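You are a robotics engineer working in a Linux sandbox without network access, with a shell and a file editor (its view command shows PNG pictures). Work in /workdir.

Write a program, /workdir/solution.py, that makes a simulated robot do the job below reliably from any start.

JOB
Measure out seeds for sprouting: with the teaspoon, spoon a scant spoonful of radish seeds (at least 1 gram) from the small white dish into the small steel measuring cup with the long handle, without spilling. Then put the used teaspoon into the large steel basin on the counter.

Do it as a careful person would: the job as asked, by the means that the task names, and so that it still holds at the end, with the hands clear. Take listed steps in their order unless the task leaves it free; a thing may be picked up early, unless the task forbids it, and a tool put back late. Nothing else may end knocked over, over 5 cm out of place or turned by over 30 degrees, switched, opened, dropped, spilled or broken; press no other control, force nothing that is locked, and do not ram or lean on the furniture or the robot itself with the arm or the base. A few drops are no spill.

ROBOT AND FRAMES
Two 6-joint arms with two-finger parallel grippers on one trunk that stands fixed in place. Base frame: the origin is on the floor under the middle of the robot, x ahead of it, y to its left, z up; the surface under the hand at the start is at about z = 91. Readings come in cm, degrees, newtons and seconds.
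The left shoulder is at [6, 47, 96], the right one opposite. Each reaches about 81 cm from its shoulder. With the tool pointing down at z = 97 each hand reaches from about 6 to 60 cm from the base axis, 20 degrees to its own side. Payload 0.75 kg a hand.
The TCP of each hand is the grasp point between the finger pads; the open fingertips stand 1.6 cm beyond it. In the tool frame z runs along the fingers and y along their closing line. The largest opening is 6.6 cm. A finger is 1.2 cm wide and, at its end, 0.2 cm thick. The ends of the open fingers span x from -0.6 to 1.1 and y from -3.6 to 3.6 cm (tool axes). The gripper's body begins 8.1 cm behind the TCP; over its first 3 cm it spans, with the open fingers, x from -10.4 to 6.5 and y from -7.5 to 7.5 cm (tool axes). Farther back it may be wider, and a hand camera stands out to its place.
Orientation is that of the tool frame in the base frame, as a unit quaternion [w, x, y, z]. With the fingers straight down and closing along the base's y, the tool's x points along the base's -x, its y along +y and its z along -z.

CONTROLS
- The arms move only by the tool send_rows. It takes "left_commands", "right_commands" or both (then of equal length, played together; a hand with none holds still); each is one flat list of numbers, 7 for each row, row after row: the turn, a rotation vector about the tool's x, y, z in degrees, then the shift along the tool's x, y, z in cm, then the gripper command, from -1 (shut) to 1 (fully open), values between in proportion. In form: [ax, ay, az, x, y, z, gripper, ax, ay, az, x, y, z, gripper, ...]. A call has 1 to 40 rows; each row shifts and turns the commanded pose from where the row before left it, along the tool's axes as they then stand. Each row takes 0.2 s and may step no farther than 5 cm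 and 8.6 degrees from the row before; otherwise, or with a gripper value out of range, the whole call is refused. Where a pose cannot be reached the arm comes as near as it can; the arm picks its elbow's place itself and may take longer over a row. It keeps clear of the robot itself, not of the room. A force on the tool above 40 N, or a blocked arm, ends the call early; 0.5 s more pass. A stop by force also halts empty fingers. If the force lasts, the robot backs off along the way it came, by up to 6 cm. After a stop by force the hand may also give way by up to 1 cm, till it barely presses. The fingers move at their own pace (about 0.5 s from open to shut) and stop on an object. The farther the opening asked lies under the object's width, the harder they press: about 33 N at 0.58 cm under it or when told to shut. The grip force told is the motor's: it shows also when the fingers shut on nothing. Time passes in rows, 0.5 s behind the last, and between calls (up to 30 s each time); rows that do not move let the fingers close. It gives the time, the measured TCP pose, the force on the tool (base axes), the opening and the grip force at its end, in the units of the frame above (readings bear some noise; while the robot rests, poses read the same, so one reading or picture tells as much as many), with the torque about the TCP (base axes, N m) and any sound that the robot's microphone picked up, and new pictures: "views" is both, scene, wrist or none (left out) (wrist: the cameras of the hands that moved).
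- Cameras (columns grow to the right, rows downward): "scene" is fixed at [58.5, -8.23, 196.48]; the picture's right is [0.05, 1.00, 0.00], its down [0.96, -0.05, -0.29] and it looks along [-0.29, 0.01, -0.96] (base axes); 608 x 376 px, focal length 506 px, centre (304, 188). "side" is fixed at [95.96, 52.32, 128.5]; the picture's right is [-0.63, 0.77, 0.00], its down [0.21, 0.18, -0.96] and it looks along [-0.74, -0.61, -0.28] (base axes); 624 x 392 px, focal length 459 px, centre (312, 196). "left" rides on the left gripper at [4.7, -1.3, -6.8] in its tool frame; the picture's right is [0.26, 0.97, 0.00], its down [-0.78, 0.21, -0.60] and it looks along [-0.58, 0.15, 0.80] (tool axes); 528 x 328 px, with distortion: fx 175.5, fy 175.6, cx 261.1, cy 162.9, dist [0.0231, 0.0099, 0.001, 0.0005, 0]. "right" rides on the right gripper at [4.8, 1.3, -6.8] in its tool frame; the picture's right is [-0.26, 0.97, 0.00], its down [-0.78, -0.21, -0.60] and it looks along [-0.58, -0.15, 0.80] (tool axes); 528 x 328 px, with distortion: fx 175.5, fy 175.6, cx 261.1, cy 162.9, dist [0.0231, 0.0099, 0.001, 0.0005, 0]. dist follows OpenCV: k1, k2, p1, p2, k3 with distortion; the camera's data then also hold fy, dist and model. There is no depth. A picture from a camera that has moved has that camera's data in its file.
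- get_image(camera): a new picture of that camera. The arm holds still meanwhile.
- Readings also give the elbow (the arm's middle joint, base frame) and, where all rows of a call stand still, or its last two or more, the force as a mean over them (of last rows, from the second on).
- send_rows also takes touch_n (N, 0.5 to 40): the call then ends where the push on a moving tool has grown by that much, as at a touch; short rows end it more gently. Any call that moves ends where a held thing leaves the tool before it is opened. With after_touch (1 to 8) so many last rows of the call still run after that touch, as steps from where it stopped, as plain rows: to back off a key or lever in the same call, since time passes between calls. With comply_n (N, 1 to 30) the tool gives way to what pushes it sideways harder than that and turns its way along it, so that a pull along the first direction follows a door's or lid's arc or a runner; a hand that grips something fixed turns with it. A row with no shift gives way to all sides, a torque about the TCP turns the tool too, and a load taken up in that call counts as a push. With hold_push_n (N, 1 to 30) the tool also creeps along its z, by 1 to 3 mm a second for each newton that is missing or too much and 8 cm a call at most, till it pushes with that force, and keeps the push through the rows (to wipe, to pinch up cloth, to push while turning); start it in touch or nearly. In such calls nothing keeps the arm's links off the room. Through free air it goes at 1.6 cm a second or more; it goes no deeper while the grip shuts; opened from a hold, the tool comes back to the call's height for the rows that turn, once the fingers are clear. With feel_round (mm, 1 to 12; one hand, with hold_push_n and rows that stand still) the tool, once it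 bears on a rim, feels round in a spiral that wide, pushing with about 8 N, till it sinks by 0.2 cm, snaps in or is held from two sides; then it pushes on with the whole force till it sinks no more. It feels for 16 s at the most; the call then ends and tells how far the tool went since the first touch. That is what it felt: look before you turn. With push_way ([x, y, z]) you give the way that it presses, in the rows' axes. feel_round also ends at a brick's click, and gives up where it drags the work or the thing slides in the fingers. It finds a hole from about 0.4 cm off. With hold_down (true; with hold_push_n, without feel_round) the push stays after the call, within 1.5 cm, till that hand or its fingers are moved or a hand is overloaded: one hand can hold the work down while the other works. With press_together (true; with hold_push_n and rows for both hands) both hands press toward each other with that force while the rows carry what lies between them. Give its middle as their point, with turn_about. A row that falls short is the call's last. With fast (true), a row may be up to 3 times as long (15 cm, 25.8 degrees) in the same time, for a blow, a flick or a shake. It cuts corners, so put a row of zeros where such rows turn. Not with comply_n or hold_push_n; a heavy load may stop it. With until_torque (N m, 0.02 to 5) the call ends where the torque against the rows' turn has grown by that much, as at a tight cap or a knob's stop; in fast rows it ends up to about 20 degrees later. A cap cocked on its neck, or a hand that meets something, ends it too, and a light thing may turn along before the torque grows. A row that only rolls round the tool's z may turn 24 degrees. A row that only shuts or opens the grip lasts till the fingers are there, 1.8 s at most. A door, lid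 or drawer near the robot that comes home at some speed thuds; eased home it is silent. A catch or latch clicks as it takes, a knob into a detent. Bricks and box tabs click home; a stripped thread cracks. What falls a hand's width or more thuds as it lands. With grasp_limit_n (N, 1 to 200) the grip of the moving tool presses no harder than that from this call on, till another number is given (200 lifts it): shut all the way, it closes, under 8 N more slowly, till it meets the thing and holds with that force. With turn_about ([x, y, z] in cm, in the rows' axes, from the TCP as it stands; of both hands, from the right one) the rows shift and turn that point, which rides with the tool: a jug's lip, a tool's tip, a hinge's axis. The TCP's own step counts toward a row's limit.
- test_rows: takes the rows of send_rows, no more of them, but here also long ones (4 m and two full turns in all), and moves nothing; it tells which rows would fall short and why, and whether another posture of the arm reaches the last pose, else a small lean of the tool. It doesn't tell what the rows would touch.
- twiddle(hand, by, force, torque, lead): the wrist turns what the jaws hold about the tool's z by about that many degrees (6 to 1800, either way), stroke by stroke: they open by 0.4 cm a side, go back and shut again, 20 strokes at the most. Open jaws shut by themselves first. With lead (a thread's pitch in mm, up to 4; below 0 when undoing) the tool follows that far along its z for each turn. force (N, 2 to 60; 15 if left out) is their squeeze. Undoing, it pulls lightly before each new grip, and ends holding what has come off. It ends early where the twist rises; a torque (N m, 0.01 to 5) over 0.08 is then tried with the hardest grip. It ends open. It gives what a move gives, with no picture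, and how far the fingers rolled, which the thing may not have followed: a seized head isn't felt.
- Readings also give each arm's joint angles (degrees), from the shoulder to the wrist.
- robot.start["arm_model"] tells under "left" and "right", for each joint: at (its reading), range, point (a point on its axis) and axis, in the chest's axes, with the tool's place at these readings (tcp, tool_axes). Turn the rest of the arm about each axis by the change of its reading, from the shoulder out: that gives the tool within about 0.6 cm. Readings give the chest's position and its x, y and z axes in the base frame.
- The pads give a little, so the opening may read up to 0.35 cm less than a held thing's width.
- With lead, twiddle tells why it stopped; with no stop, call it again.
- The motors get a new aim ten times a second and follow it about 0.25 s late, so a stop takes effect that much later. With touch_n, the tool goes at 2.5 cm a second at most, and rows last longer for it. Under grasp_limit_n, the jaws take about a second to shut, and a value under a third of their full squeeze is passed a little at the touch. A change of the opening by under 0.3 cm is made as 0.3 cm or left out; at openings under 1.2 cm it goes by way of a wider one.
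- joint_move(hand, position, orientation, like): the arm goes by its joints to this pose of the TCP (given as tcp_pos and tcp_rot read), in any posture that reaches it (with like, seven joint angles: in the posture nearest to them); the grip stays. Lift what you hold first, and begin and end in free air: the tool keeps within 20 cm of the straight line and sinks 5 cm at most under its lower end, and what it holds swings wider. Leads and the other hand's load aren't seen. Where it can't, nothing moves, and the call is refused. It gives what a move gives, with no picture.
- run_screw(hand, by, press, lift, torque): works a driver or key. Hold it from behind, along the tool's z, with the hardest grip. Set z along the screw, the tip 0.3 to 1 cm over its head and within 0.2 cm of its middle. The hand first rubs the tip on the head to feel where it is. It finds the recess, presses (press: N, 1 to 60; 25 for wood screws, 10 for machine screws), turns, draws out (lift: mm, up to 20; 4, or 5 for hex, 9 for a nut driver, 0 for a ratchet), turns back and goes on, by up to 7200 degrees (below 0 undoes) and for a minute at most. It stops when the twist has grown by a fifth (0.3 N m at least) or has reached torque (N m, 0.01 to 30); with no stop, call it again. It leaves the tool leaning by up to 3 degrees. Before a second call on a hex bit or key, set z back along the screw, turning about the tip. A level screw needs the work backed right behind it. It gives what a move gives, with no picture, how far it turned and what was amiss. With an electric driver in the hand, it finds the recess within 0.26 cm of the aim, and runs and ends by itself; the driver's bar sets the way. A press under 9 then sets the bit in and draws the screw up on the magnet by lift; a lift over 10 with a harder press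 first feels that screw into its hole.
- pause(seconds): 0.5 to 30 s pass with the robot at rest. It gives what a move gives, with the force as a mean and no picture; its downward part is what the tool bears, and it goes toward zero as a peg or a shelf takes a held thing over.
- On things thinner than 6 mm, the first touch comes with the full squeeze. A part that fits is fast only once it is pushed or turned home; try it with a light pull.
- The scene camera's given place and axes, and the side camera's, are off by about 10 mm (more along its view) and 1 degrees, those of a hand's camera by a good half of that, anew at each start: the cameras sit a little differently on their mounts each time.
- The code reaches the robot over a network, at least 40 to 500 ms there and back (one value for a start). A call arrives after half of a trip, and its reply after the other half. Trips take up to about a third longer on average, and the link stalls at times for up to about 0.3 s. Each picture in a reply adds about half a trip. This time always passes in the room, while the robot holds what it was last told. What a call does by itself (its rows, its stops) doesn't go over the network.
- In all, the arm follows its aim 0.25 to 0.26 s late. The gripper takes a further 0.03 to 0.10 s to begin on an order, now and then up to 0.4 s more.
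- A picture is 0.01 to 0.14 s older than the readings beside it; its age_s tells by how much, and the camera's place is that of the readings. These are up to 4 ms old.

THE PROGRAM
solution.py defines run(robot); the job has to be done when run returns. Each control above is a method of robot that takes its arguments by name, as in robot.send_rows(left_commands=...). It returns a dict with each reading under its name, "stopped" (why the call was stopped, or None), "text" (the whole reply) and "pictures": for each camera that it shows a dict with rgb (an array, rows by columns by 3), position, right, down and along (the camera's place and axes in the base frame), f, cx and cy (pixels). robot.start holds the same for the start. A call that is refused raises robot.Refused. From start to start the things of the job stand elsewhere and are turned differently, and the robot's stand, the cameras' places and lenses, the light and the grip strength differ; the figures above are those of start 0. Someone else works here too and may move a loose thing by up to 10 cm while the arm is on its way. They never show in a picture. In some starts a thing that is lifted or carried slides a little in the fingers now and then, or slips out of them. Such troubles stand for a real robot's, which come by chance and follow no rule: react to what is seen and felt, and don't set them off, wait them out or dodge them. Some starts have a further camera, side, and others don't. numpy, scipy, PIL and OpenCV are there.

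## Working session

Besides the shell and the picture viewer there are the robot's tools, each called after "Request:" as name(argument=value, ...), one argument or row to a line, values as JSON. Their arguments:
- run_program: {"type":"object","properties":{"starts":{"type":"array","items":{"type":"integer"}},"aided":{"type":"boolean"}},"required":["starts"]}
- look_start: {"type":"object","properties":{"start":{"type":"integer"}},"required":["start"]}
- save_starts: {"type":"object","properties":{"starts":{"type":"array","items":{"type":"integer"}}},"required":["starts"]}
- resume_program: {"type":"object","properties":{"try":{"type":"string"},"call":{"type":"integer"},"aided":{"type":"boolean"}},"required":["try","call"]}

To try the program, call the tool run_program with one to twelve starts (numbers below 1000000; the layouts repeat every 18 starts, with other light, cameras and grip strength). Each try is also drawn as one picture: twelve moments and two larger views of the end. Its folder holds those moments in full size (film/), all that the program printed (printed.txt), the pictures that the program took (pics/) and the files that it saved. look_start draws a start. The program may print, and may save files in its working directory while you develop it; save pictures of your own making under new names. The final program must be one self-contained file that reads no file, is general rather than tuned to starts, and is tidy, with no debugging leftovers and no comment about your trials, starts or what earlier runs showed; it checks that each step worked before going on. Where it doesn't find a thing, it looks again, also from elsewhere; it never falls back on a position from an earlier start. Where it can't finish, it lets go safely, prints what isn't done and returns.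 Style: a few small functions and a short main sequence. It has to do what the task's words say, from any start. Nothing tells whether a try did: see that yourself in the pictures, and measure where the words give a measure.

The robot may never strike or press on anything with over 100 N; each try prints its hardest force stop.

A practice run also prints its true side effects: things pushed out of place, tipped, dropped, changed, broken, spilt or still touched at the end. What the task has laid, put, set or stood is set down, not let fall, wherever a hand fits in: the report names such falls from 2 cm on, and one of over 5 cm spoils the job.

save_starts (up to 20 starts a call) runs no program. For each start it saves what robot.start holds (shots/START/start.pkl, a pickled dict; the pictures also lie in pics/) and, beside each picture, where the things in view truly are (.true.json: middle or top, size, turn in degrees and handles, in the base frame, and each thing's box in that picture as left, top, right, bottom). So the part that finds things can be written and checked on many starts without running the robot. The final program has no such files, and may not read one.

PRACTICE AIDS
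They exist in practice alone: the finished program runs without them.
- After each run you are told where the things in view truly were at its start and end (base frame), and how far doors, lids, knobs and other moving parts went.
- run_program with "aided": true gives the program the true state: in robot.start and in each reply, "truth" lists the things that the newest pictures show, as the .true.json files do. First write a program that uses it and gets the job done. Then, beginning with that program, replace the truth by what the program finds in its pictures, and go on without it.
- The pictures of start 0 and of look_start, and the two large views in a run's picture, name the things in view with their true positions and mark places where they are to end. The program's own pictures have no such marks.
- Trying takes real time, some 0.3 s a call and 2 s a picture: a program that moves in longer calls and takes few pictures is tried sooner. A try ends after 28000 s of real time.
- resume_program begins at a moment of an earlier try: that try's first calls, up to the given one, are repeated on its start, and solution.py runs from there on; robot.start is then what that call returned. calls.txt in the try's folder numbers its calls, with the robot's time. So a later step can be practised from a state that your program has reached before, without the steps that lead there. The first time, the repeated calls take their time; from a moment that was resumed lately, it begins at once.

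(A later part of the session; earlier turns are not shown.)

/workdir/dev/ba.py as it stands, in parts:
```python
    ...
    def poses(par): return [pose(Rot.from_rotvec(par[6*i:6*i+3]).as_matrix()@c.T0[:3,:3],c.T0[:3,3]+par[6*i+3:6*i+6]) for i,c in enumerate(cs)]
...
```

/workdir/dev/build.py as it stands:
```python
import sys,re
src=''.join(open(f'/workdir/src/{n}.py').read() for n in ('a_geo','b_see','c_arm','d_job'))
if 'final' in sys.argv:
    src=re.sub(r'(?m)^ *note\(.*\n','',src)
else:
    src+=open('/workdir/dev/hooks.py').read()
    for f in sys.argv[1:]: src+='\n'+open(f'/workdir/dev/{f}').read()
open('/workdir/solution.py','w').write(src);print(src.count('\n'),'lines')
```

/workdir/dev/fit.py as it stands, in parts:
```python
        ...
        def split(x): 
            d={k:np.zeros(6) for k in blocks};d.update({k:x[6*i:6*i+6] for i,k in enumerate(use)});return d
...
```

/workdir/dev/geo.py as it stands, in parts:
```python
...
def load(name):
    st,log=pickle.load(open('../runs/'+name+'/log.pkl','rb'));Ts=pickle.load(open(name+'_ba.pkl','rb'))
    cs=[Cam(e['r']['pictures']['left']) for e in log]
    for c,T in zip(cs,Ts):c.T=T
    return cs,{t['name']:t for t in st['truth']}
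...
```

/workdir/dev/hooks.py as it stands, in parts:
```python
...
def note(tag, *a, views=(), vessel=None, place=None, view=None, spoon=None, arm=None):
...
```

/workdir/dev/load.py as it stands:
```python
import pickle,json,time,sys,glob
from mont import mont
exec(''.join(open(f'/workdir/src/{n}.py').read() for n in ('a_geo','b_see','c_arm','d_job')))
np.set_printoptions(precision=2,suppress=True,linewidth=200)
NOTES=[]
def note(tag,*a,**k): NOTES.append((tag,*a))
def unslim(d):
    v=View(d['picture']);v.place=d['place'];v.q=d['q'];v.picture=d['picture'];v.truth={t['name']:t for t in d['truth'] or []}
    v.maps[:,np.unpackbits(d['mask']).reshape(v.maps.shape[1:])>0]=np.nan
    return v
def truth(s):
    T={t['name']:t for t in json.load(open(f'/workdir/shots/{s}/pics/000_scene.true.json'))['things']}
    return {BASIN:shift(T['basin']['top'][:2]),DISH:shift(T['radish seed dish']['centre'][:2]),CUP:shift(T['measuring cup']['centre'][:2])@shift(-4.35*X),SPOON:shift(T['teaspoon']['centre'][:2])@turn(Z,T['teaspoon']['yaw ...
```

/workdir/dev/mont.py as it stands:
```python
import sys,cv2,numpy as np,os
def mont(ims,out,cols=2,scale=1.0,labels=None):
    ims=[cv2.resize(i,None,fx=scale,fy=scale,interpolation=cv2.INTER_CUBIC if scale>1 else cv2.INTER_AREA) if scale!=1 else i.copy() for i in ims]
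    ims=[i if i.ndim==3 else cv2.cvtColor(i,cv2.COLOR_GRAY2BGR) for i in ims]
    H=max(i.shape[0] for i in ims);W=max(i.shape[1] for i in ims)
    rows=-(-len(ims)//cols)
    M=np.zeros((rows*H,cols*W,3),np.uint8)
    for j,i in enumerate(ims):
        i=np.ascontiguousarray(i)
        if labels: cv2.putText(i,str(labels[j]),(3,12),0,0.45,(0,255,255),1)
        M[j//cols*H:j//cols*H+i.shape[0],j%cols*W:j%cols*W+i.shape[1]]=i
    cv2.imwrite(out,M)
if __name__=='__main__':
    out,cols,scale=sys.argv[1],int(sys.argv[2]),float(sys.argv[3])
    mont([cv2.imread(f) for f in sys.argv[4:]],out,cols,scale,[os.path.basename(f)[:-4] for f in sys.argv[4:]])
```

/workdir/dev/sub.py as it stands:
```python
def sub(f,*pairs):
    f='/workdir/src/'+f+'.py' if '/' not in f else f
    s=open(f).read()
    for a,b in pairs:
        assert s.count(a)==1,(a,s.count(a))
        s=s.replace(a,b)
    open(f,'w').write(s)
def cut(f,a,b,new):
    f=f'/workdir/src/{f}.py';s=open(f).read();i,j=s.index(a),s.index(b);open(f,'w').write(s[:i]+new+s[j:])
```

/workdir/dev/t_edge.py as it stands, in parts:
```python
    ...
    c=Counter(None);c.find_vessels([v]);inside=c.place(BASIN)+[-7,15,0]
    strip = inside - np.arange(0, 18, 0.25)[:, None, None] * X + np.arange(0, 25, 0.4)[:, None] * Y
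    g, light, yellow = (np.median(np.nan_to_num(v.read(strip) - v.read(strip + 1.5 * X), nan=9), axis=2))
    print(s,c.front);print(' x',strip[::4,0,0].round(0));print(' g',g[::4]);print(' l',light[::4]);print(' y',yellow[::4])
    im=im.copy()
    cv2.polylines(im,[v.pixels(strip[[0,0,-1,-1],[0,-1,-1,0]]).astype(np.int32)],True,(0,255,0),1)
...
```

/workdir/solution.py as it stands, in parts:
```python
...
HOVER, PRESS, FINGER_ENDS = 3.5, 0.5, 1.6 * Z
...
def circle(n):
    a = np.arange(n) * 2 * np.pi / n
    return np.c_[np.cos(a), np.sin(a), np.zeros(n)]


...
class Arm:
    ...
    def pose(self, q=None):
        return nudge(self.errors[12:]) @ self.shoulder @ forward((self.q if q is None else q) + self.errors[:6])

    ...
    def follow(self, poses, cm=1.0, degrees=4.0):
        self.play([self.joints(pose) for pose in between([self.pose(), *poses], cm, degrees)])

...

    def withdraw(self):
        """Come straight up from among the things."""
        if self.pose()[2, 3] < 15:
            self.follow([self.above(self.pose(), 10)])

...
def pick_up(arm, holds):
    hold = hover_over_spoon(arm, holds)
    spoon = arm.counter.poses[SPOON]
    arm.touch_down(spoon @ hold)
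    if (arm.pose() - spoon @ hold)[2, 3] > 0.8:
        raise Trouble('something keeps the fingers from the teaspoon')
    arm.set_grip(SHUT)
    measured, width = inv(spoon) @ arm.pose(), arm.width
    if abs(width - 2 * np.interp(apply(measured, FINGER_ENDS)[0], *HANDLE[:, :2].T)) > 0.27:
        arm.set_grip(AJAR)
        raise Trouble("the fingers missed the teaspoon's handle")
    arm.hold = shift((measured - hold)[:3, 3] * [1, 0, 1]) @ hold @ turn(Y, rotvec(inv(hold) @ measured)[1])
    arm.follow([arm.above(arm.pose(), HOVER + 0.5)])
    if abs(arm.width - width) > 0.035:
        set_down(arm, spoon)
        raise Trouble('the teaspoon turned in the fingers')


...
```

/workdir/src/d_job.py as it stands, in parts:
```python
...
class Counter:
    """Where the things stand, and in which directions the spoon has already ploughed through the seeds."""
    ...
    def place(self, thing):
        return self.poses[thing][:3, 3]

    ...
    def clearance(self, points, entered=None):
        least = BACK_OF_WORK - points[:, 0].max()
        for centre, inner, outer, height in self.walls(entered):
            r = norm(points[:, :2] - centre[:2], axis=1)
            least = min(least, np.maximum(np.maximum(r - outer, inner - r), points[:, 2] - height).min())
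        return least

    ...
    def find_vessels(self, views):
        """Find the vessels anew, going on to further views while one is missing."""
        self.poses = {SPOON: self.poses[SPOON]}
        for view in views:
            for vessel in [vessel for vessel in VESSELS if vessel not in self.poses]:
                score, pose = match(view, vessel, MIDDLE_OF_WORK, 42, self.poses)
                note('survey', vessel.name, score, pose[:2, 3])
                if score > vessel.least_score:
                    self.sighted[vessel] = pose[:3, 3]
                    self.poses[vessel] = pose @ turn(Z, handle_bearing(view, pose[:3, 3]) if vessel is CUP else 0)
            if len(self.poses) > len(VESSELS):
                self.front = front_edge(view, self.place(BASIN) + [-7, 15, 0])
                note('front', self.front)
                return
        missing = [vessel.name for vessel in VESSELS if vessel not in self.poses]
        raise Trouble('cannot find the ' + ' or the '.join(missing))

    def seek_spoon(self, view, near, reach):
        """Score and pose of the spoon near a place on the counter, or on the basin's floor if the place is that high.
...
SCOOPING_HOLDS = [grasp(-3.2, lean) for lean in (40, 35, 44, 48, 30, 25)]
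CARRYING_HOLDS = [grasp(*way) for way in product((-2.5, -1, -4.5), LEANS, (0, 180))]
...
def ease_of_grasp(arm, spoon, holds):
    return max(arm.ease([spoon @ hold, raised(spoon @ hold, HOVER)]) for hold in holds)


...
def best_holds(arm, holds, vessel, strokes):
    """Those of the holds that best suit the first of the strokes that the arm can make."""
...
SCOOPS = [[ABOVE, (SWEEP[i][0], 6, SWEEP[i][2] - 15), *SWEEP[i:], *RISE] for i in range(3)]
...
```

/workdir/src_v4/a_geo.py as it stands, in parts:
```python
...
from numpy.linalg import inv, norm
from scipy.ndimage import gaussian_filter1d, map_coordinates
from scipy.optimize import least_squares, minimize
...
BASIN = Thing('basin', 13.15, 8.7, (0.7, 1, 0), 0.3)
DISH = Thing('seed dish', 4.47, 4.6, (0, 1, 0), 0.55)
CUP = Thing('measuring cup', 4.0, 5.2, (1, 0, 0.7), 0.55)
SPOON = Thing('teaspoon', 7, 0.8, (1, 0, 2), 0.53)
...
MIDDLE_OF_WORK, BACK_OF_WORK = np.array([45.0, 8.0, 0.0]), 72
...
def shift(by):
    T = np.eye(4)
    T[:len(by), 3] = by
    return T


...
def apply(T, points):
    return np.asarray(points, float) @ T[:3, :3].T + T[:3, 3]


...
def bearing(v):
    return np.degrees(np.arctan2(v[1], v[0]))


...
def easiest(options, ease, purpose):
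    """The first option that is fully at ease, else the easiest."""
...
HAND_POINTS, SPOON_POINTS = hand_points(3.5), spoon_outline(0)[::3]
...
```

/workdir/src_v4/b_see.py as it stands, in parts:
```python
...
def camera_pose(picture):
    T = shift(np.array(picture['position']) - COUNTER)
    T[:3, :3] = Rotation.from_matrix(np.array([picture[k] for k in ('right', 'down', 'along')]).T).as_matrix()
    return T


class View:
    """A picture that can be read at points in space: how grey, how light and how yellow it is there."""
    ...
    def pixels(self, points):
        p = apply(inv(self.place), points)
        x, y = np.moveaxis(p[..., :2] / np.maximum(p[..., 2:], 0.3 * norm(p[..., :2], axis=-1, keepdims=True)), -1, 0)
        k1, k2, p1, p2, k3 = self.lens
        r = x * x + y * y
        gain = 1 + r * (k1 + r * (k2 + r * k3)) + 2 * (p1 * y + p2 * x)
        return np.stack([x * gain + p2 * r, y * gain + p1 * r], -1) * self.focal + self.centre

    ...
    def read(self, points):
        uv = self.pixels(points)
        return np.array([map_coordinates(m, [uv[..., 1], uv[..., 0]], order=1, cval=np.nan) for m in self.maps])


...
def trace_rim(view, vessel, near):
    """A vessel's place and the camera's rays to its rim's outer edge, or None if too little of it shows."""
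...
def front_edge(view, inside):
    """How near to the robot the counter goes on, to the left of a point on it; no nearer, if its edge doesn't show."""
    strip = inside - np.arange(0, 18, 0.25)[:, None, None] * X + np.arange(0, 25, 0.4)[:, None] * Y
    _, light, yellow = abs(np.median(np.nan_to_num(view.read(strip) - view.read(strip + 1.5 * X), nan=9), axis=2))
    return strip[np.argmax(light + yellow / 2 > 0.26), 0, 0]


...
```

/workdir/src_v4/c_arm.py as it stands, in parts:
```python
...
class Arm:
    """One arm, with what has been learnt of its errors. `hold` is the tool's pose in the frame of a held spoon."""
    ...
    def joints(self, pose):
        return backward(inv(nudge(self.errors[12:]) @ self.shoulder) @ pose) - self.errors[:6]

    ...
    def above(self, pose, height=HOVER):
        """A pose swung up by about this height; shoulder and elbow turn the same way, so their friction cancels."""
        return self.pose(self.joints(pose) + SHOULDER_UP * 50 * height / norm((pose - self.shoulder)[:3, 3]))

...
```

View /workdir/pics/m.png

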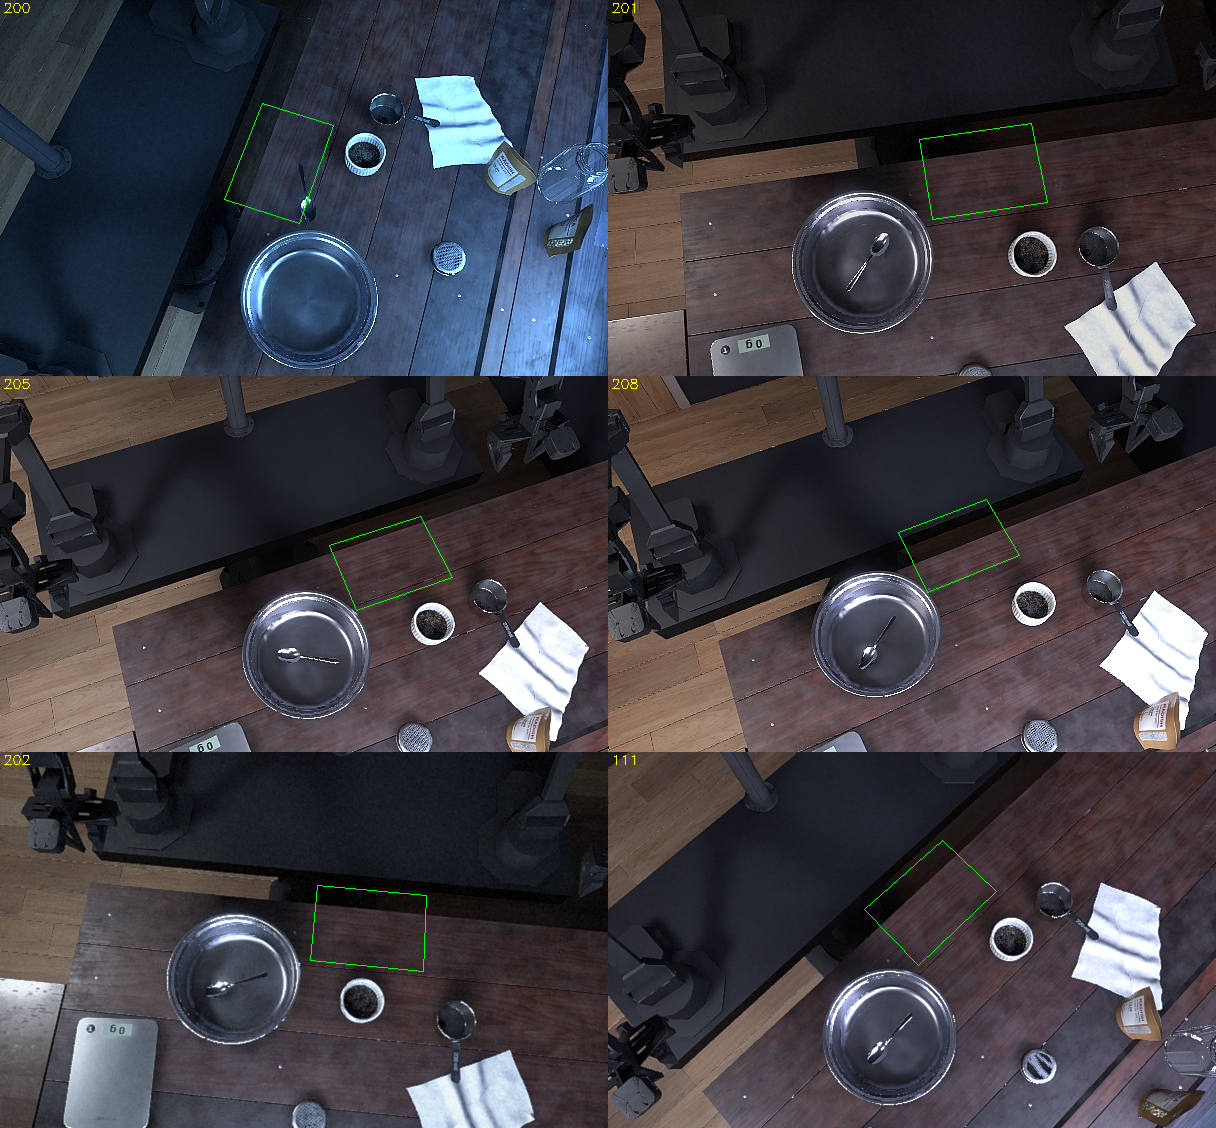

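Request:
save_starts(
  starts=[5000,5001,5002,5003,5004,5005,5006,5007,5008,5009,5010,5011,5012,5013,5014,5015,5016,5017,5018,5019],
)

```text
shots/5000: start.pkl, pics/000_scene.true.json, pics/000_right.true.json, pics/000_left.true.json, pics/000_side.true.json
shots/5001: start.pkl, pics/000_scene.true.json, pics/000_right.true.json, pics/000_left.true.json, pics/000_side.true.json
shots/5002: start.pkl, pics/000_scene.true.json, pics/000_right.true.json, pics/000_left.true.json, pics/000_side.true.json
shots/5003: start.pkl, pics/000_scene.true.json, pics/000_right.true.json, pics/000_left.true.json, pics/000_side.true.json
shots/5004: start.pkl, pics/000_scene.true.json, pics/000_right.true.json, pics/000_left.true.json, pics/000_side.true.json
shots/5005: start.pkl, pics/000_scene.true.json, pics/000_right.true.json, pics/000_left.true.json, pics/000_side.true.json
shots/5006: start.pkl, pics/000_scene.true.json, pics/000_right.true.json, pics/000_left.true.json, pics/000_side.true.json
shots/5007: start.pkl, pics/000_scene.true.json, pics/000_right.true.json, pics/000_left.true.json, pics/000_side.true.json
shots/5008: start.pkl, pics/000_scene.true.json, pics/000_right.true.json, pics/000_left.true.json, pics/000_side.true.json
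shots/5009: start.pkl, pics/000_scene.true.json, pics/000_right.true.json, pics/000_left.true.json, pics/000_side.true.json
shots/5010: start.pkl, pics/000_scene.true.json, pics/000_right.true.json, pics/000_left.true.json, pics/000_side.true.json
shots/5011: start.pkl, pics/000_scene.true.json, pics/000_right.true.json, pics/000_left.true.json, pics/000_side.true.json
shots/5012: start.pkl, pics/000_scene.true.json, pics/000_right.true.json, pics/000_left.true.json, pics/000_side.true.json
shots/5013: start.pkl, pics/000_scene.true.json, pics/000_right.true.json, pics/000_left.true.json, pics/000_side.true.json
shots/5014: start.pkl, pics/000_scene.true.json, pics/000_right.true.json, pics/000_left.true.json, pics/000_side.true.json
shots/5015: start.pkl, pics/000_scene.true.json, pics/000_right.true.json, pics/000_left.true.json, pics/000_side.true.json
shots/5016: start.pkl, pics/000_scene.true.json, pics/000_right.true.json, pics/000_left.true.json, pics/000_side.true.json
shots/5017: start.pkl, pics/000_scene.true.json, pics/000_right.true.json, pics/000_left.true.json, pics/000_side.true.json
shots/5018: start.pkl, pics/000_scene.true.json, pics/000_right.true.json, pics/000_left.true.json, pics/000_side.true.json
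shots/5019: start.pkl, pics/000_scene.true.json, pics/000_right.true.json, pics/000_left.true.json, pics/000_side.true.json
```

```bash
cd /workdir/dev && cat > t_edge2.py <<'E'
from load import *
from scipy.ndimage import median_filter
import os
def pic(f):
    p=json.load(open(f));p=p.get('camera',p) if isinstance(p.get('camera'),dict) else p
    p['rgb']=cv2.imread(f[:-4]+'png')[...,::-1];return p
files=[(int(d.split('start')[1]),sorted(f for f in glob.glob(d+'/pics/*_scene.json'))[k]) for d in sorted(glob.glob('../runs/043*')+glob.glob('../runs/039*')+glob.glob('../runs/038*')) for k in (1,-1)]
files+=[(int(d.split('/')[-1]),d+'/pics/000_scene.json') for d in sorted(glob.glob('../shots/*'))]
cache=pickle.load(open('edge_cache.pkl','rb')) if os.path.exists('edge_cache.pkl') else {}
rows=[]
for s,f in files:
    v=View(pic(f))
    if f not in cache:
        c=Counter(None)
        try:c.find_vessels([v])
        except Trouble as t: print(s,t)
        cache[f]={k.name:p for k,p in c.poses.items()}
    P=cache[f]
    if 'basin' not in P: continue
    T=truth(s%18);off=P['basin'][0,3]-T[BASIN][0,3];edge=T[CUP][0,3]-24+off
    inside=P['basin'][:3,3]+[-7,15,0]
    strip = inside - np.arange(-1.5, 21, 0.25)[:, None, None] * X + np.arange(0, 25, 0.4)[:, None] * Y
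    raw=np.median(np.nan_to_num(view_read:=v.read(strip), nan=9), axis=2)
    if s in(200,201) and 'runs' in f and '005_' in f: print(s,'light by x',strip[:14,0,0],raw[1,:14])
    profile = median_filter(raw, (1, 9))
    g, light, yellow = abs(profile[:, 6:] - profile[:, :-6]);x=strip[6:,0,0];sc=light+yellow/2
    rows.append((s,'runs' in f,sc[x>edge+2.5].max(initial=0),sc[abs(x-edge)<2.5].max(initial=0),x[np.argmax(sc>.3)]-edge,front_edge(v,inside)-edge))
pickle.dump(cache,open('edge_cache.pkl','wb'))
r=np.array(rows,float)
for k in (1,0):
    q=r[r[:,1]==k];print('runs' if k else 'shots',len(q))
    print(' false level',np.sort(q[:,2])[-12:],q[np.argsort(q[:,2])[-12:],0]);print(' edge level',np.sort(q[:,3])[:12],q[np.argsort(q[:,3])[:12],0])
    print(' new err',np.percentile(q[:,4],[0,5,50,95,100]),' old',np.percentile(q[:,5],[0,5,50,95,100]))
E
time python3 t_edge2.py
```

```text
200 light by x [41.1  40.85 40.6  40.35 40.1  39.85 39.6  39.35 39.1  38.85 38.6  38.35 38.1  37.85] [6.89 6.59 6.83 6.91 6.87 6.87 6.86 6.83 6.81 6.83 6.83 6.84 6.82 6.8 ]
201 light by x [43.5  43.25 43.   42.75 42.5  42.25 42.   41.75 41.5  41.25 41.   40.75 40.5  40.25] [6.68 6.33 6.67 6.69 6.68 6.68 6.67 6.65 6.65 6.64 6.62 6.63 6.63 6.59]
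runs 72
 false level [0.12 0.13 0.13 0.13 0.13 0.13 0.13 0.14 0.14 0.15 0.15 0.15] [ 28.   1. 204. 102. 208. 109. 200. 202. 208.   9. 207. 109.]
 edge level [0.36 0.39 0.42 0.51 0.53 0.55 0.58 0.63 0.64 0.69 0.73 0.73] [ 25.  25. 206. 206.  28.  28. 210. 210. 203. 203.  14.  14.]
 new err [-1.1  -0.82 -0.1   0.4   1.9 ]  old [-1.1  -0.82  0.   12.9  13.85]
shots 74
 false level [0.13 0.13 0.14 0.14 0.14 0.14 0.14 0.15 0.15 0.15 0.16 0.18] [  46. 5010.    9.   24.   42. 5016. 5014.   45.   27.   10.    6.    0.]
 edge level [0.25 0.38 0.44 0.46 0.47 0.48 0.48 0.51 0.51 0.53 0.53 0.55] [  33. 5004.   20.   53.   25. 5011. 5018. 5001. 5008.   42. 5005.   28.]
 new err [-1.1  -0.85 -0.15  0.47  5.55]  old [-1.2  -0.92  0.   12.65 13.15]
real	2m57.265s
user	2m54.916s
sys	0m2.196s
```

```bash
cd /workdir/dev && cat > t_edge3.py <<'E'
from load import *
from scipy.ndimage import median_filter
def pic(f):
    p=json.load(open(f));p=p.get('camera',p) if isinstance(p.get('camera'),dict) else p
    p['rgb']=cv2.imread(f[:-4]+'png')[...,::-1];return p
cache=pickle.load(open('edge_cache.pkl','rb'));D=[];ims=[];lab=[]
for f,P in cache.items():
    s=int(f.split('start')[1].split('/')[0]) if 'runs' in f else int(f.split('/')[2])
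    v=View(p:=pic(f));T=truth(s%18);off=P['basin'][0,3]-T[BASIN][0,3];edge=T[CUP][0,3]-24+off
    inside=P['basin'][:3,3]+[-7,15,0]
    strip = inside - np.arange(-2.5, 21, 0.25)[:, None, None] * X + np.arange(0, 25, 0.4)[:, None] * Y
    D.append((s,strip[:,0,0],edge,np.median(np.nan_to_num(v.read(strip), nan=9), axis=2)))
    if s in (33,5004,20,53) and 'shots' in f:
        im=p['rgb'][...,::-1].copy();cv2.polylines(im,[v.pixels(strip[[0,0,-1,-1],[0,-1,-1,0]]).astype(np.int32)],True,(0,255,0),1);ims.append(im);lab.append(str(s))
mont(ims,'../pics/m.png',2,1,lab)
res=[]
for win,gap,wg,wy in product((5,9,13),(4,6,8),(0,.15,.3,.5),(0.25,.5,.75,1)):
    F=[];E=[]
    for s,x,edge,raw in D:
        pr=median_filter(raw,(1,win));sc=[wg,1,wy]@abs(pr[:,gap:]-pr[:,:-gap]);x=x[gap:]
        F.append(sc[x>edge+2.5].max(initial=0));E.append(sc[abs(x-edge)<2.5].max(initial=0))
    res.append((min(E)/max(F),np.sort(E)[3]/np.sort(F)[-4],win,gap,wg,wy,max(F),min(E),np.sort(E)[1]))
print(np.array(sorted(res)[::-1][:12]))
E
python3 t_edge3.py
```

```text
[[ 1.78  2.05 13.    8.    0.5   0.5   0.37  0.66  0.67]
 [ 1.73  2.27 13.    6.    0.5   0.5   0.34  0.59  0.63]
 [ 1.71  2.37 13.    8.    0.5   0.75  0.41  0.7   0.84]
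 [ 1.69  2.24 13.    8.    0.3   0.5   0.3   0.51  0.55]
 [ 1.59  2.54 13.    8.    0.5   1.    0.45  0.71  0.95]
 [ 1.58  2.46 13.    6.    0.3   0.5   0.28  0.45  0.53]
 [ 1.58  2.68 13.    6.    0.5   0.75  0.38  0.6   0.82]
 [ 1.57  1.84  9.    8.    0.5   0.5   0.43  0.67  0.67]
 [ 1.54  2.6  13.    8.    0.3   0.75  0.34  0.53  0.74]
 [ 1.53  2.4  13.    4.    0.5   0.5   0.3   0.45  0.54]
 [ 1.49  2.25 13.    8.    0.15  0.5   0.26  0.39  0.47]
 [ 1.46  2.64 13.    6.    0.5   1.    0.41  0.6   0.84]]
```

View /workdir/pics/m.png

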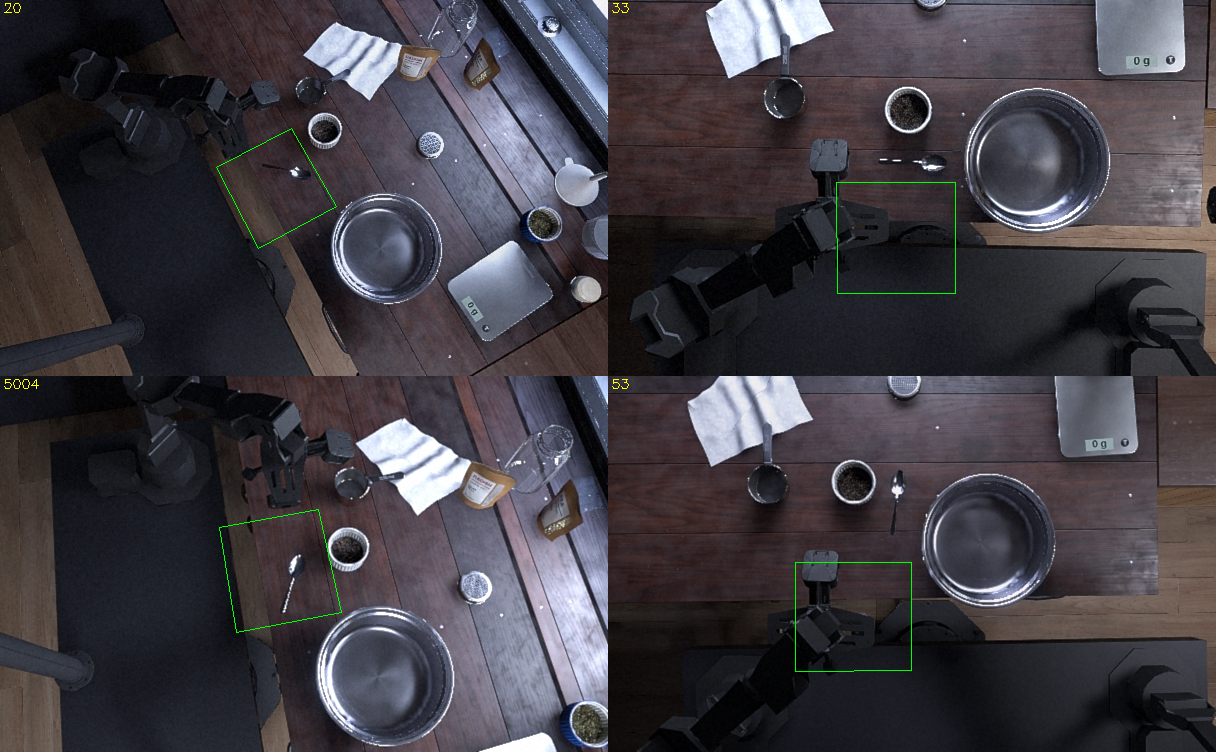

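```bash
cd /workdir/dev && python3 - <<'E'
from sub import *
sub('a_geo',("import gaussian_filter1d, map_coordinates","import gaussian_filter1d, map_coordinates, median_filter"))
sub('b_see',("""    strip = inside - np.arange(0, 18, 0.25)[:, None, None] * X + np.arange(0, 25, 0.4)[:, None] * Y
    _, light, yellow = abs(np.median(np.nan_to_num(view.read(strip) - view.read(strip + 1.5 * X), nan=9), axis=2))
    return strip[np.argmax(light + yellow / 2 > 0.26), 0, 0]
""","""    strip = inside - np.arange(0, 23, 0.25)[:, None, None] * X + np.arange(0, 25, 0.4)[:, None] * Y
    seamless = median_filter(np.median(np.nan_to_num(view.read(strip), nan=9), axis=2), (1, 13))
    return strip[8 + np.argmax([0.5, 1, 0.75] @ abs(seamless[:, 8:] - seamless[:, :-8]) > 0.55), 0, 0]
"""))
sub('d_job',("self.place(BASIN) + [-7, 15, 0]","self.place(BASIN) + [-4.5, 15, 0]"))
E
cat >> load.py <<'E'
def pic(f):
    p=json.load(open(f));p=p.get('camera',p) if isinstance(p.get('camera'),dict) else p
    p['rgb']=cv2.imread(f[:-4]+'png')[...,::-1];return p
E
cat > t_edge4.py <<'E'
from load import *
cache=pickle.load(open('edge_cache.pkl','rb'));e=[]
for f,P in cache.items():
    s=int(f.split('start')[1].split('/')[0]) if 'runs' in f else int(f.split('/')[2])
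    T=truth(s%18);e.append(front_edge(View(pic(f)),P['basin'][:3,3]+[-4.5,15,0])-(T[CUP][0,3]-24+P['basin'][0,3]-T[BASIN][0,3]))
print(len(e),np.percentile(e,[0,5,50,95,100]))
for s in (206,211,209):
    d=glob.glob(f'../runs/043_start{s}')[0];out=[]
    for f in sorted(glob.glob(d+'/pics/*_scene.json')):
        r=trace_rim(View(pic(f)),BASIN,truth(s%18)[BASIN][:3,3]);out.append(f"{f.split('/')[-1][:3]}:{r[0][:2] if r else None}")
    print(s,*out)
E
python3 t_edge4.py; ls ../runs/043_start211/pics/*.png | xargs -n1 basename | sed 's/.png//' | tr '\n' ' '; ls ../runs/043_start211/film
```

```text
146 [-1.35 -1.01 -0.15  0.35  1.9 ]
206 000:[ 35.26 -17.02] 004:[ 35.25 -17.02] 032:[ 35.25 -17.03] 060:[ 35.24 -17.05] 069:[ 35.24 -17.05] 089:[ 35.27 -17.  ] 097:[ 35.26 -17.03] 111:[ 35.24 -17.05] 117:[ 35.25 -17.04] 118:[ 35.25 -17.03] 119:[ 35.25 -17.04] 148:[ 35.22 -17.05] 159:[ 35.11 -17.52] 160:[ 35.11 -17.53]
211 000:[ 42.5  -11.84] 004:[ 42.52 -11.84] 033:[ 42.5  -11.84] 061:[ 42.49 -11.83] 070:[ 42.5  -11.83] 087:[ 42.5  -11.83] 096:[ 42.51 -11.84] 134:[ 42.97 -13.18] 142:[ 42.97 -13.18] 161:[ 42.98 -13.18] 169:[ 42.97 -13.19] 185:[ 42.96 -13.18] 193:[ 42.98 -13.2 ] 211:[ 42.98 -13.17] 217:[ 42.97 -13.17] 229:[ 42.97 -13.18] 234:[ 42.97 -13.17] 235:[ 42.96 -13.17] 236:[ 42.98 -13.18] 260:[ 43.11 -13.38] 269:[ 42.97 -13.18] 270:[ 42.97 -13.18]
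209 000:[ 35.92 -15.39] 004:[ 35.92 -15.37] 032:[ 35.92 -15.41] 060:[ 35.92 -15.39] 069:[ 35.92 -15.4 ] 085:[ 35.92 -15.4 ] 092:[ 35.92 -15.4 ] 106:[ 35.92 -15.41] 112:[ 35.92 -15.41] 113:[ 35.92 -15.41] 114:[ 35.92 -15.4 ] 142:[ 35.92 -15.4 ] 143:[ 35.91 -15.39] 170:[ 36.05 -15.62] 181:[ 35.89 -15.59] 182:[ 35.89 -15.59]
000_left 000_right 000_scene 000_side 001_left 002_right 004_scene 007_right 009_right 012_right 014_right 017_right 019_right 022_right 024_right 027_right 030_right 033_scene 035_left 038_left 041_left 043_left 046_left 048_left 051_left 053_left 056_left 058_left 061_scene 064_left 066_left 070_scene 074_left 076_left 079_left 082_left 087_scene 090_left 092_left 096_scene 100_left 102_left 107_left 121_left 125_left 134_scene 136_left 138_left 142_scene 145_left 148_left 152_left 161_scene 163_left 165_left 169_scene 172_left 174_left 178_left 185_scene 187_left 189_left 193_scene 196_left 198_left 202_left 211_scene 217_scene 229_scene 231_left 234_scene 235_scene 236_scene 239_left 244_right 248_right 250_right 252_right 260_scene 269_scene 270_scene 00_0s.png
01_40s.png
02_71s.png
03_110s.png
04_157s.png
05_218s.png
06_309s.png
07_391s.png
08_476s.png
09_495s.png
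10_559s.png
11_577s.png
```

```bash
cd /workdir && P=runs/043_start211/pics; python3 dev/mont.py pics/m.png 3 0.8 $P/096_scene.png $P/102_left.png $P/107_left.png $P/121_left.png $P/125_left.png $P/134_scene.png runs/043_start211/film/04_157s.png runs/043_start206/pics/148_scene.png runs/043_start206/pics/159_scene.png; cd dev; cat > t_211.py <<'E'
from load import *
d='../runs/043_start211/pics/'
for n in ('102','107','121','125'):
    p=pic(d+n+'_left.json');print(n,np.array(p['position']),np.array(p['along']))
v=View(pic(d+'096_scene.json'));c=Counter(None);c.find_vessels([v]);print({k.name:p[:2,3] for k,p in c.poses.items()})
sc,S=c.seek_spoon(v,MIDDLE_OF_WORK,30);print(sc,S[:3,3],bearing(S[:,0]))
ST=pickle.load(open('../shots/0/start.pkl','rb'))
class Rb:
    start=ST
    def get_image(camera): return ST
off=truth(211%18)[BASIN][:3,3]-c.place(BASIN);S=shift(off)@S;c.poses=truth(211%18);c.poses[SPOON]=S
L,R=Arm(Rb,'left',c),Arm(Rb,'right',c)
H=best_holds(L,SCOOPING_HOLDS,DISH,SCOOPS[1:]);print(ease_of_grasp(L,S,H),ease_of_grasp(L,S,CARRYING_HOLDS),ease_of_grasp(R,S,CARRYING_HOLDS))
h=easiest(CARRYING_HOLDS,lambda h:ease_of_grasp(L,S,[h]),'');print(h,L.clearance(S@h,None))
E
python3 t_211.py
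```

```text
102 [ 33.83   3.12 110.09] [-0.31 -0.06 -0.95]
107 [25.44  1.07 99.87] [ 0.92 -0.09 -0.39]
121 [ 34.37  10.45 110.28] [-0.29 -0.09 -0.95]
125 [24.06  0.09 98.91] [ 0.73  0.62 -0.28]
{'teaspoon': array([38.,  8.]), 'basin': array([ 42.6, -12. ]), 'seed dish': array([46.2, 15. ]), 'measuring cup': array([47. , 33.8])}
0.5835423489390823 [31.19  1.79  0.  ] 163.5495574613451
0 1 1
[[ 0.87 -0.   -0.5  -0.2 ]
 [-0.   -1.    0.   -0.  ]
 [-0.5   0.   -0.87  1.84]
 [ 0.    0.    0.    1.  ]] 2.117905728196696
```

View /workdir/pics/m.png

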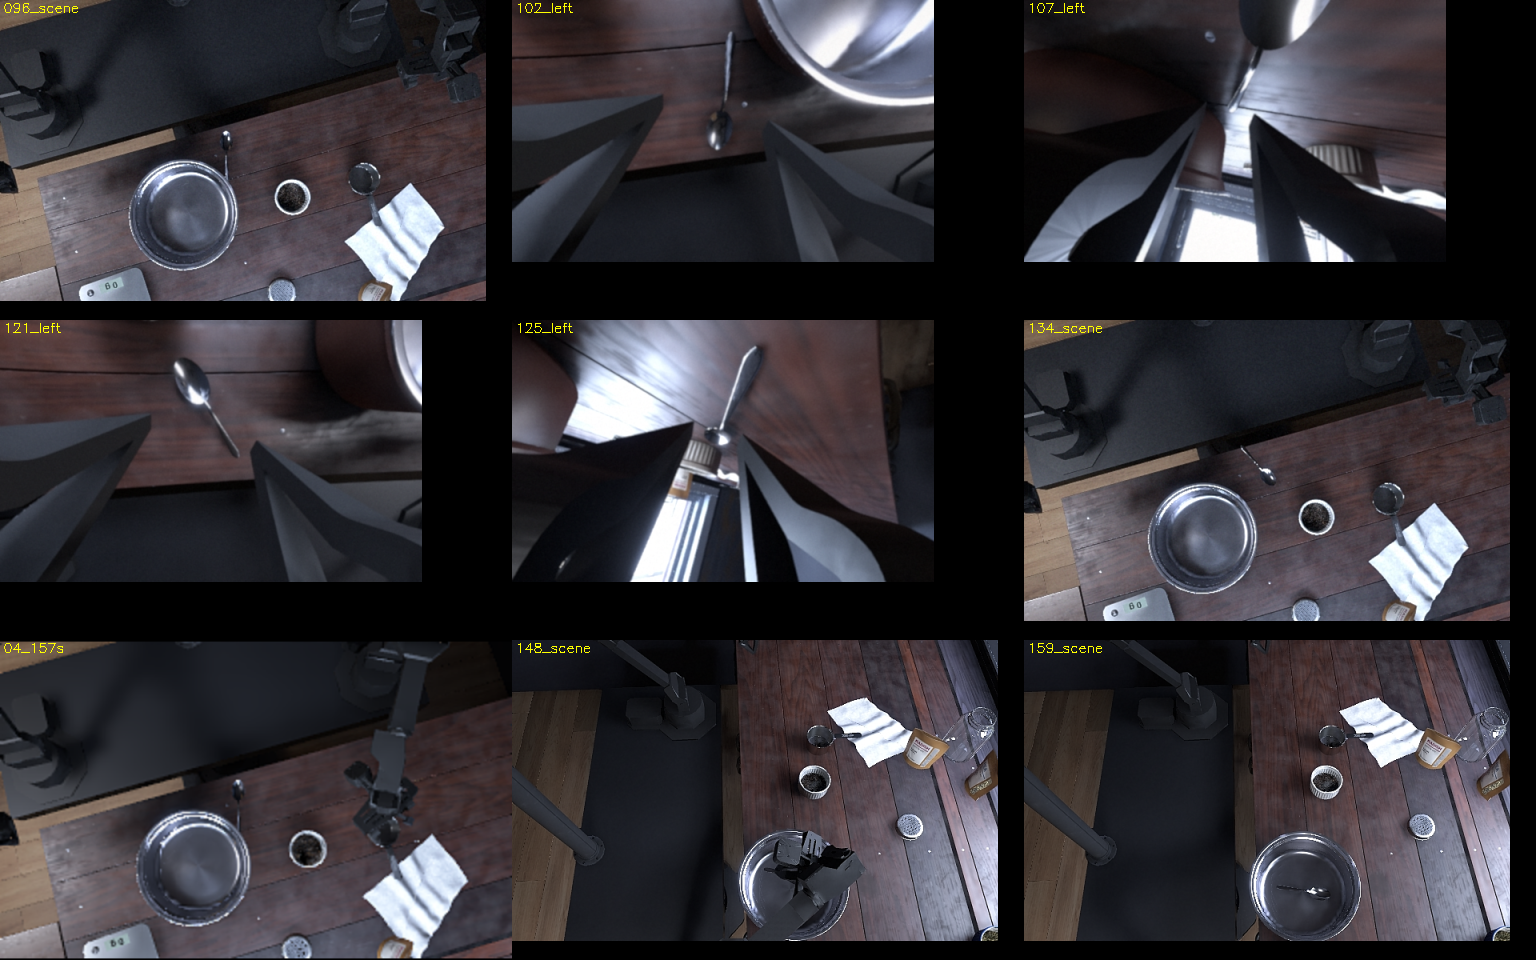

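```bash
cd /workdir/dev; cat > t_211.py <<'E'
from load import *
d='../runs/043_start211/pics/'
B=truth(211%18)[BASIN][:3,3]
for n in ('074','076','100','102','121','145','148'):
    p=pic(d+n+'_left.json');r=trace_rim(View(p),BASIN,B);print(n,np.array(p['position']),r and r[0])
ST=pickle.load(open('../shots/0/start.pkl','rb'))
class Rb:
    start=ST
    def get_image(camera): return ST
c=Counter(None);c.poses=truth(211%18);L=Arm(Rb,'left',c)
for n in ('107','125'):
    T=camera_pose(pic(d+n+'_left.json'))@inv(L.mount);P=apply(T,HAND_POINTS)
    cl=[c.clearance(P[i:i+1]) for i in range(len(P))];i=np.argmin(cl);print(n,T[:3,3],L.joints(T),cl[i],HAND_POINTS[i],L.clearance(L.above(T,-4),None))
E
python3 t_211.py; cat hooks.py; sed -n 80,120p ../runs/043_start211/calls.txt | tr '\n' ';'
```

```text
074 [ 33.96  12.19 109.88] None
076 [ 34.49  12.68 110.23] None
100 [ 33.18   2.97 109.98] None
102 [ 33.83   3.12 110.09] None
121 [ 34.37  10.45 110.28] None
145 [ 30.4    5.54 110.23] None
148 [ 31.02   5.8  110.15] None
107 [33.04  0.38  5.4 ] [-68.33  23.55  81.21  28.17  56.85 -67.8 ] 1.707646176477839 [-1.7  -3.45 -2.  ] 1.9854758694072796
125 [30.14  5.26  5.36] [ -74.54   29.6    74.05   37.47   86.42 -114.23] 3.75577773052777 [ 0.  -7.5 -7.9] 3.1160415035887556


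import pickle, traceback
np.set_printoptions(precision=2, suppress=True, linewidth=250)
DEV = dict(n=0, robot=None, log=[], t=0, out=open('notes.txt', 'w', buffering=1), F=0, calls=open('moves.txt', 'w', buffering=1))
_View = View.__init__
def _vi(self, picture):
    _View(self, picture)
    self.picture, self.truth = picture, DEV.get('truth')
View.__init__ = _vi

def _draw(view, pts, name):
    im = cv2.resize(np.ascontiguousarray(view.picture['rgb'][..., ::-1]), None, fx=2, fy=2)
    for P, c in pts:
        for u in view.pixels(P): cv2.circle(im, tuple(np.rint(2 * u + .5).astype(int).tolist()), 1, c, -1)
    cv2.imwrite(f'v{DEV["n"]:03d}_{name}.jpg', im)

def _slim(v): return dict(picture=v.picture, place=v.place, q=getattr(v, 'q', None), mask=np.packbits(np.isnan(v.maps[0])), truth=v.truth)

def note(tag, *a, views=(), vessel=None, place=None, view=None, spoon=None, arm=None):
    if tag == 'ease' and a[1] >= 1 or tag == 'travel' and all(a[3] > a[2]): return
    DEV['n'] += 1
    a = [round(float(x), 2) if isinstance(x, (float, np.floating)) else x for x in a]
    e = dict(tag=tag, a=a, n=DEV['n'], views=[_slim(v) for v in views], place=None if place is None else place.copy(), spoon=spoon, view=view and _slim(view))
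    for i, v in enumerate(views):
        rim = trace_rim(v, vessel, place)
        _draw(v, [(place + vessel.height * Z + circle(30) * vessel.radius, (0, 255, 0))] + ([(apply(v.place, rim[1]), (0, 0, 255))] if rim else []), f'{tag}{i}')
    if view is not None:
        _draw(view, [(apply(spoon, spoon_outline(0)), (0, 255, 0))] if spoon is not None else [], tag)
    if arm is not None and DEV.get('more', True):
        v = arm.look()
        S = None if arm.hold is None else arm.pose() @ inv(arm.hold)
        _draw(v, [] if S is None else [(apply(S, spoon_outline(0)), (0, 255, 0))], tag)
        e.update(view=_slim(v), spoon=S, hold=arm.hold, pose=arm.pose())
        t = {t['name']: t for t in v.truth or []}.get('teaspoon')
        if t and S is not None: a += ['TRUE', t['centre'], t['yaw'], t.get('tilt'), 'EST', apply(S, [0, 0, .7]) + COUNTER, round(bearing(S[:, 0])), round(np.degrees(np.arccos(min(1, S[2, 2]))))]
    print(DEV['n'], DEV['t'], tag, *a, f'F{DEV["F"]:.0f}', file=DEV['out'])
    DEV['F'] = 0
    DEV['log'].append(e)

class _Spy:
    def __init__(self, robot): self.r = robot
    def __getattr__(self, k):
        f = getattr(self.r, k)
        if k not in ('send_rows', 'get_image', 'pause'): return f
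        def g(**kw):
            r = f(**kw)
            DEV['t'], DEV['truth'] = r.get('time', DEV['t']), r.get('truth')
            for s in ('left', 'right'):
                if s + '_commands' in kw:
                    DEV['F'] = max(DEV['F'], norm(r[s + '_contact_force']))
                    print(r['time'], s[0], len(kw[s + '_commands']) // 7, *r[s + '_joint angles'], '|', *r[s + '_contact_force'], '|', *r[s + '_ft_torque'], '|', r[s + '_grip_width'], r[s + '_gripper_force'], 'F', round(norm(r[s + '_contact_force'])), (r['stopped'] or '')[:70], file=DEV['calls'])
            if k == 'send_rows' and (r['stopped'] and 'was asked' not in r['stopped'] or 'sound' in r['text'] or 'short' in r['text']): print('TEXT', r['time'], [l for l in r['text'].split(chr(10)) if not l.startswith(('left', 'right', 'chest', 'time'))], file=DEV['out'])
            return r
        return g

_run = run
def run(robot):
    try: _run(_Spy(robot))
    except Exception: traceback.print_exc(file=DEV['out']); print(traceback.format_exc()[-400:])
    finally: pickle.dump(DEV['log'], open('log.pkl', 'wb'))
80 182.8 s send_rows;81 182.9 s get_image;82 190.3 s send_rows;83 191.2 s send_rows;84 192.0 s send_rows;85 192.1 s get_image;86 193.8 s send_rows;87 196.0 s send_rows;88 197.4 s send_rows;89 199.1 s send_rows;90 206.8 s send_rows;91 208.4 s send_rows;92 210.7 s send_rows;93 211.9 s send_rows;94 213.7 s send_rows;95 215.1 s send_rows;96 218.3 s send_rows;97 218.5 s get_image;98 227.2 s send_rows;99 228.0 s send_rows;100 228.8 s send_rows;101 228.9 s get_image;102 230.6 s send_rows;103 233.0 s send_rows;104 234.4 s send_rows;105 235.9 s send_rows;106 238.2 s send_rows;107 244.2 s send_rows;108 244.3 s get_image;109 253.7 s send_rows;110 253.8 s get_image;111 256.1 s send_rows;112 256.2 s get_image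;113 261.1 s send_rows;114 266.0 s send_rows;115 266.1 s get_image;116 272.3 s send_rows;117 277.7 s send_rows;118 277.8 s get_image;119 280.3 s send_rows;120 280.4 s get_image;
```

```bash
cd /workdir/dev && python3 - <<'E'
from sub import *
sub('d_job',("""    arm.follow([arm.above(arm.pose(), HOVER + 0.5)])
    note('lifted'""","""    arm.lift()
    note('lifted'"""))
sub('c_arm',("""    def withdraw(self):""","""    def lift(self):
        \"\"\"Raise the spoon a little, drawing it aside if it lay under a vessel's rim.\"\"\"
        poses = [shift(far * way) @ self.above(self.pose(), HOVER + 0.5) for far in range(4) for way in circle(12)]
        self.follow([max(poses, key=lambda pose: min(self.clearance(pose, self.hold), 1))])

    def withdraw(self):"""))
E
cd /workdir && python3 dev/build.py final && awk 'length>120' solution.py; grep -n 'note' solution.py; python3 -c "import solution"; cd dev; python3 v_final.py '043*'
```

```text
836 lines
200 []
201 [0.0, 4.7]
202 [0.0, 3.4]
203 [0.0, 6.9]
204 [0.0, 0.0, 3.9]
205 [0.0, 0.0, 0.0, 5.2]
206 [0.0, 4.1]
207 [0.0, 0.0, 5.5]
208 [0.0, 5.9]
209 [0.0, 5.5]
210 [0.0, 5.9]
211 [0.0, 0.0, 0.0, 0.0, 0.0, 4.1]
```

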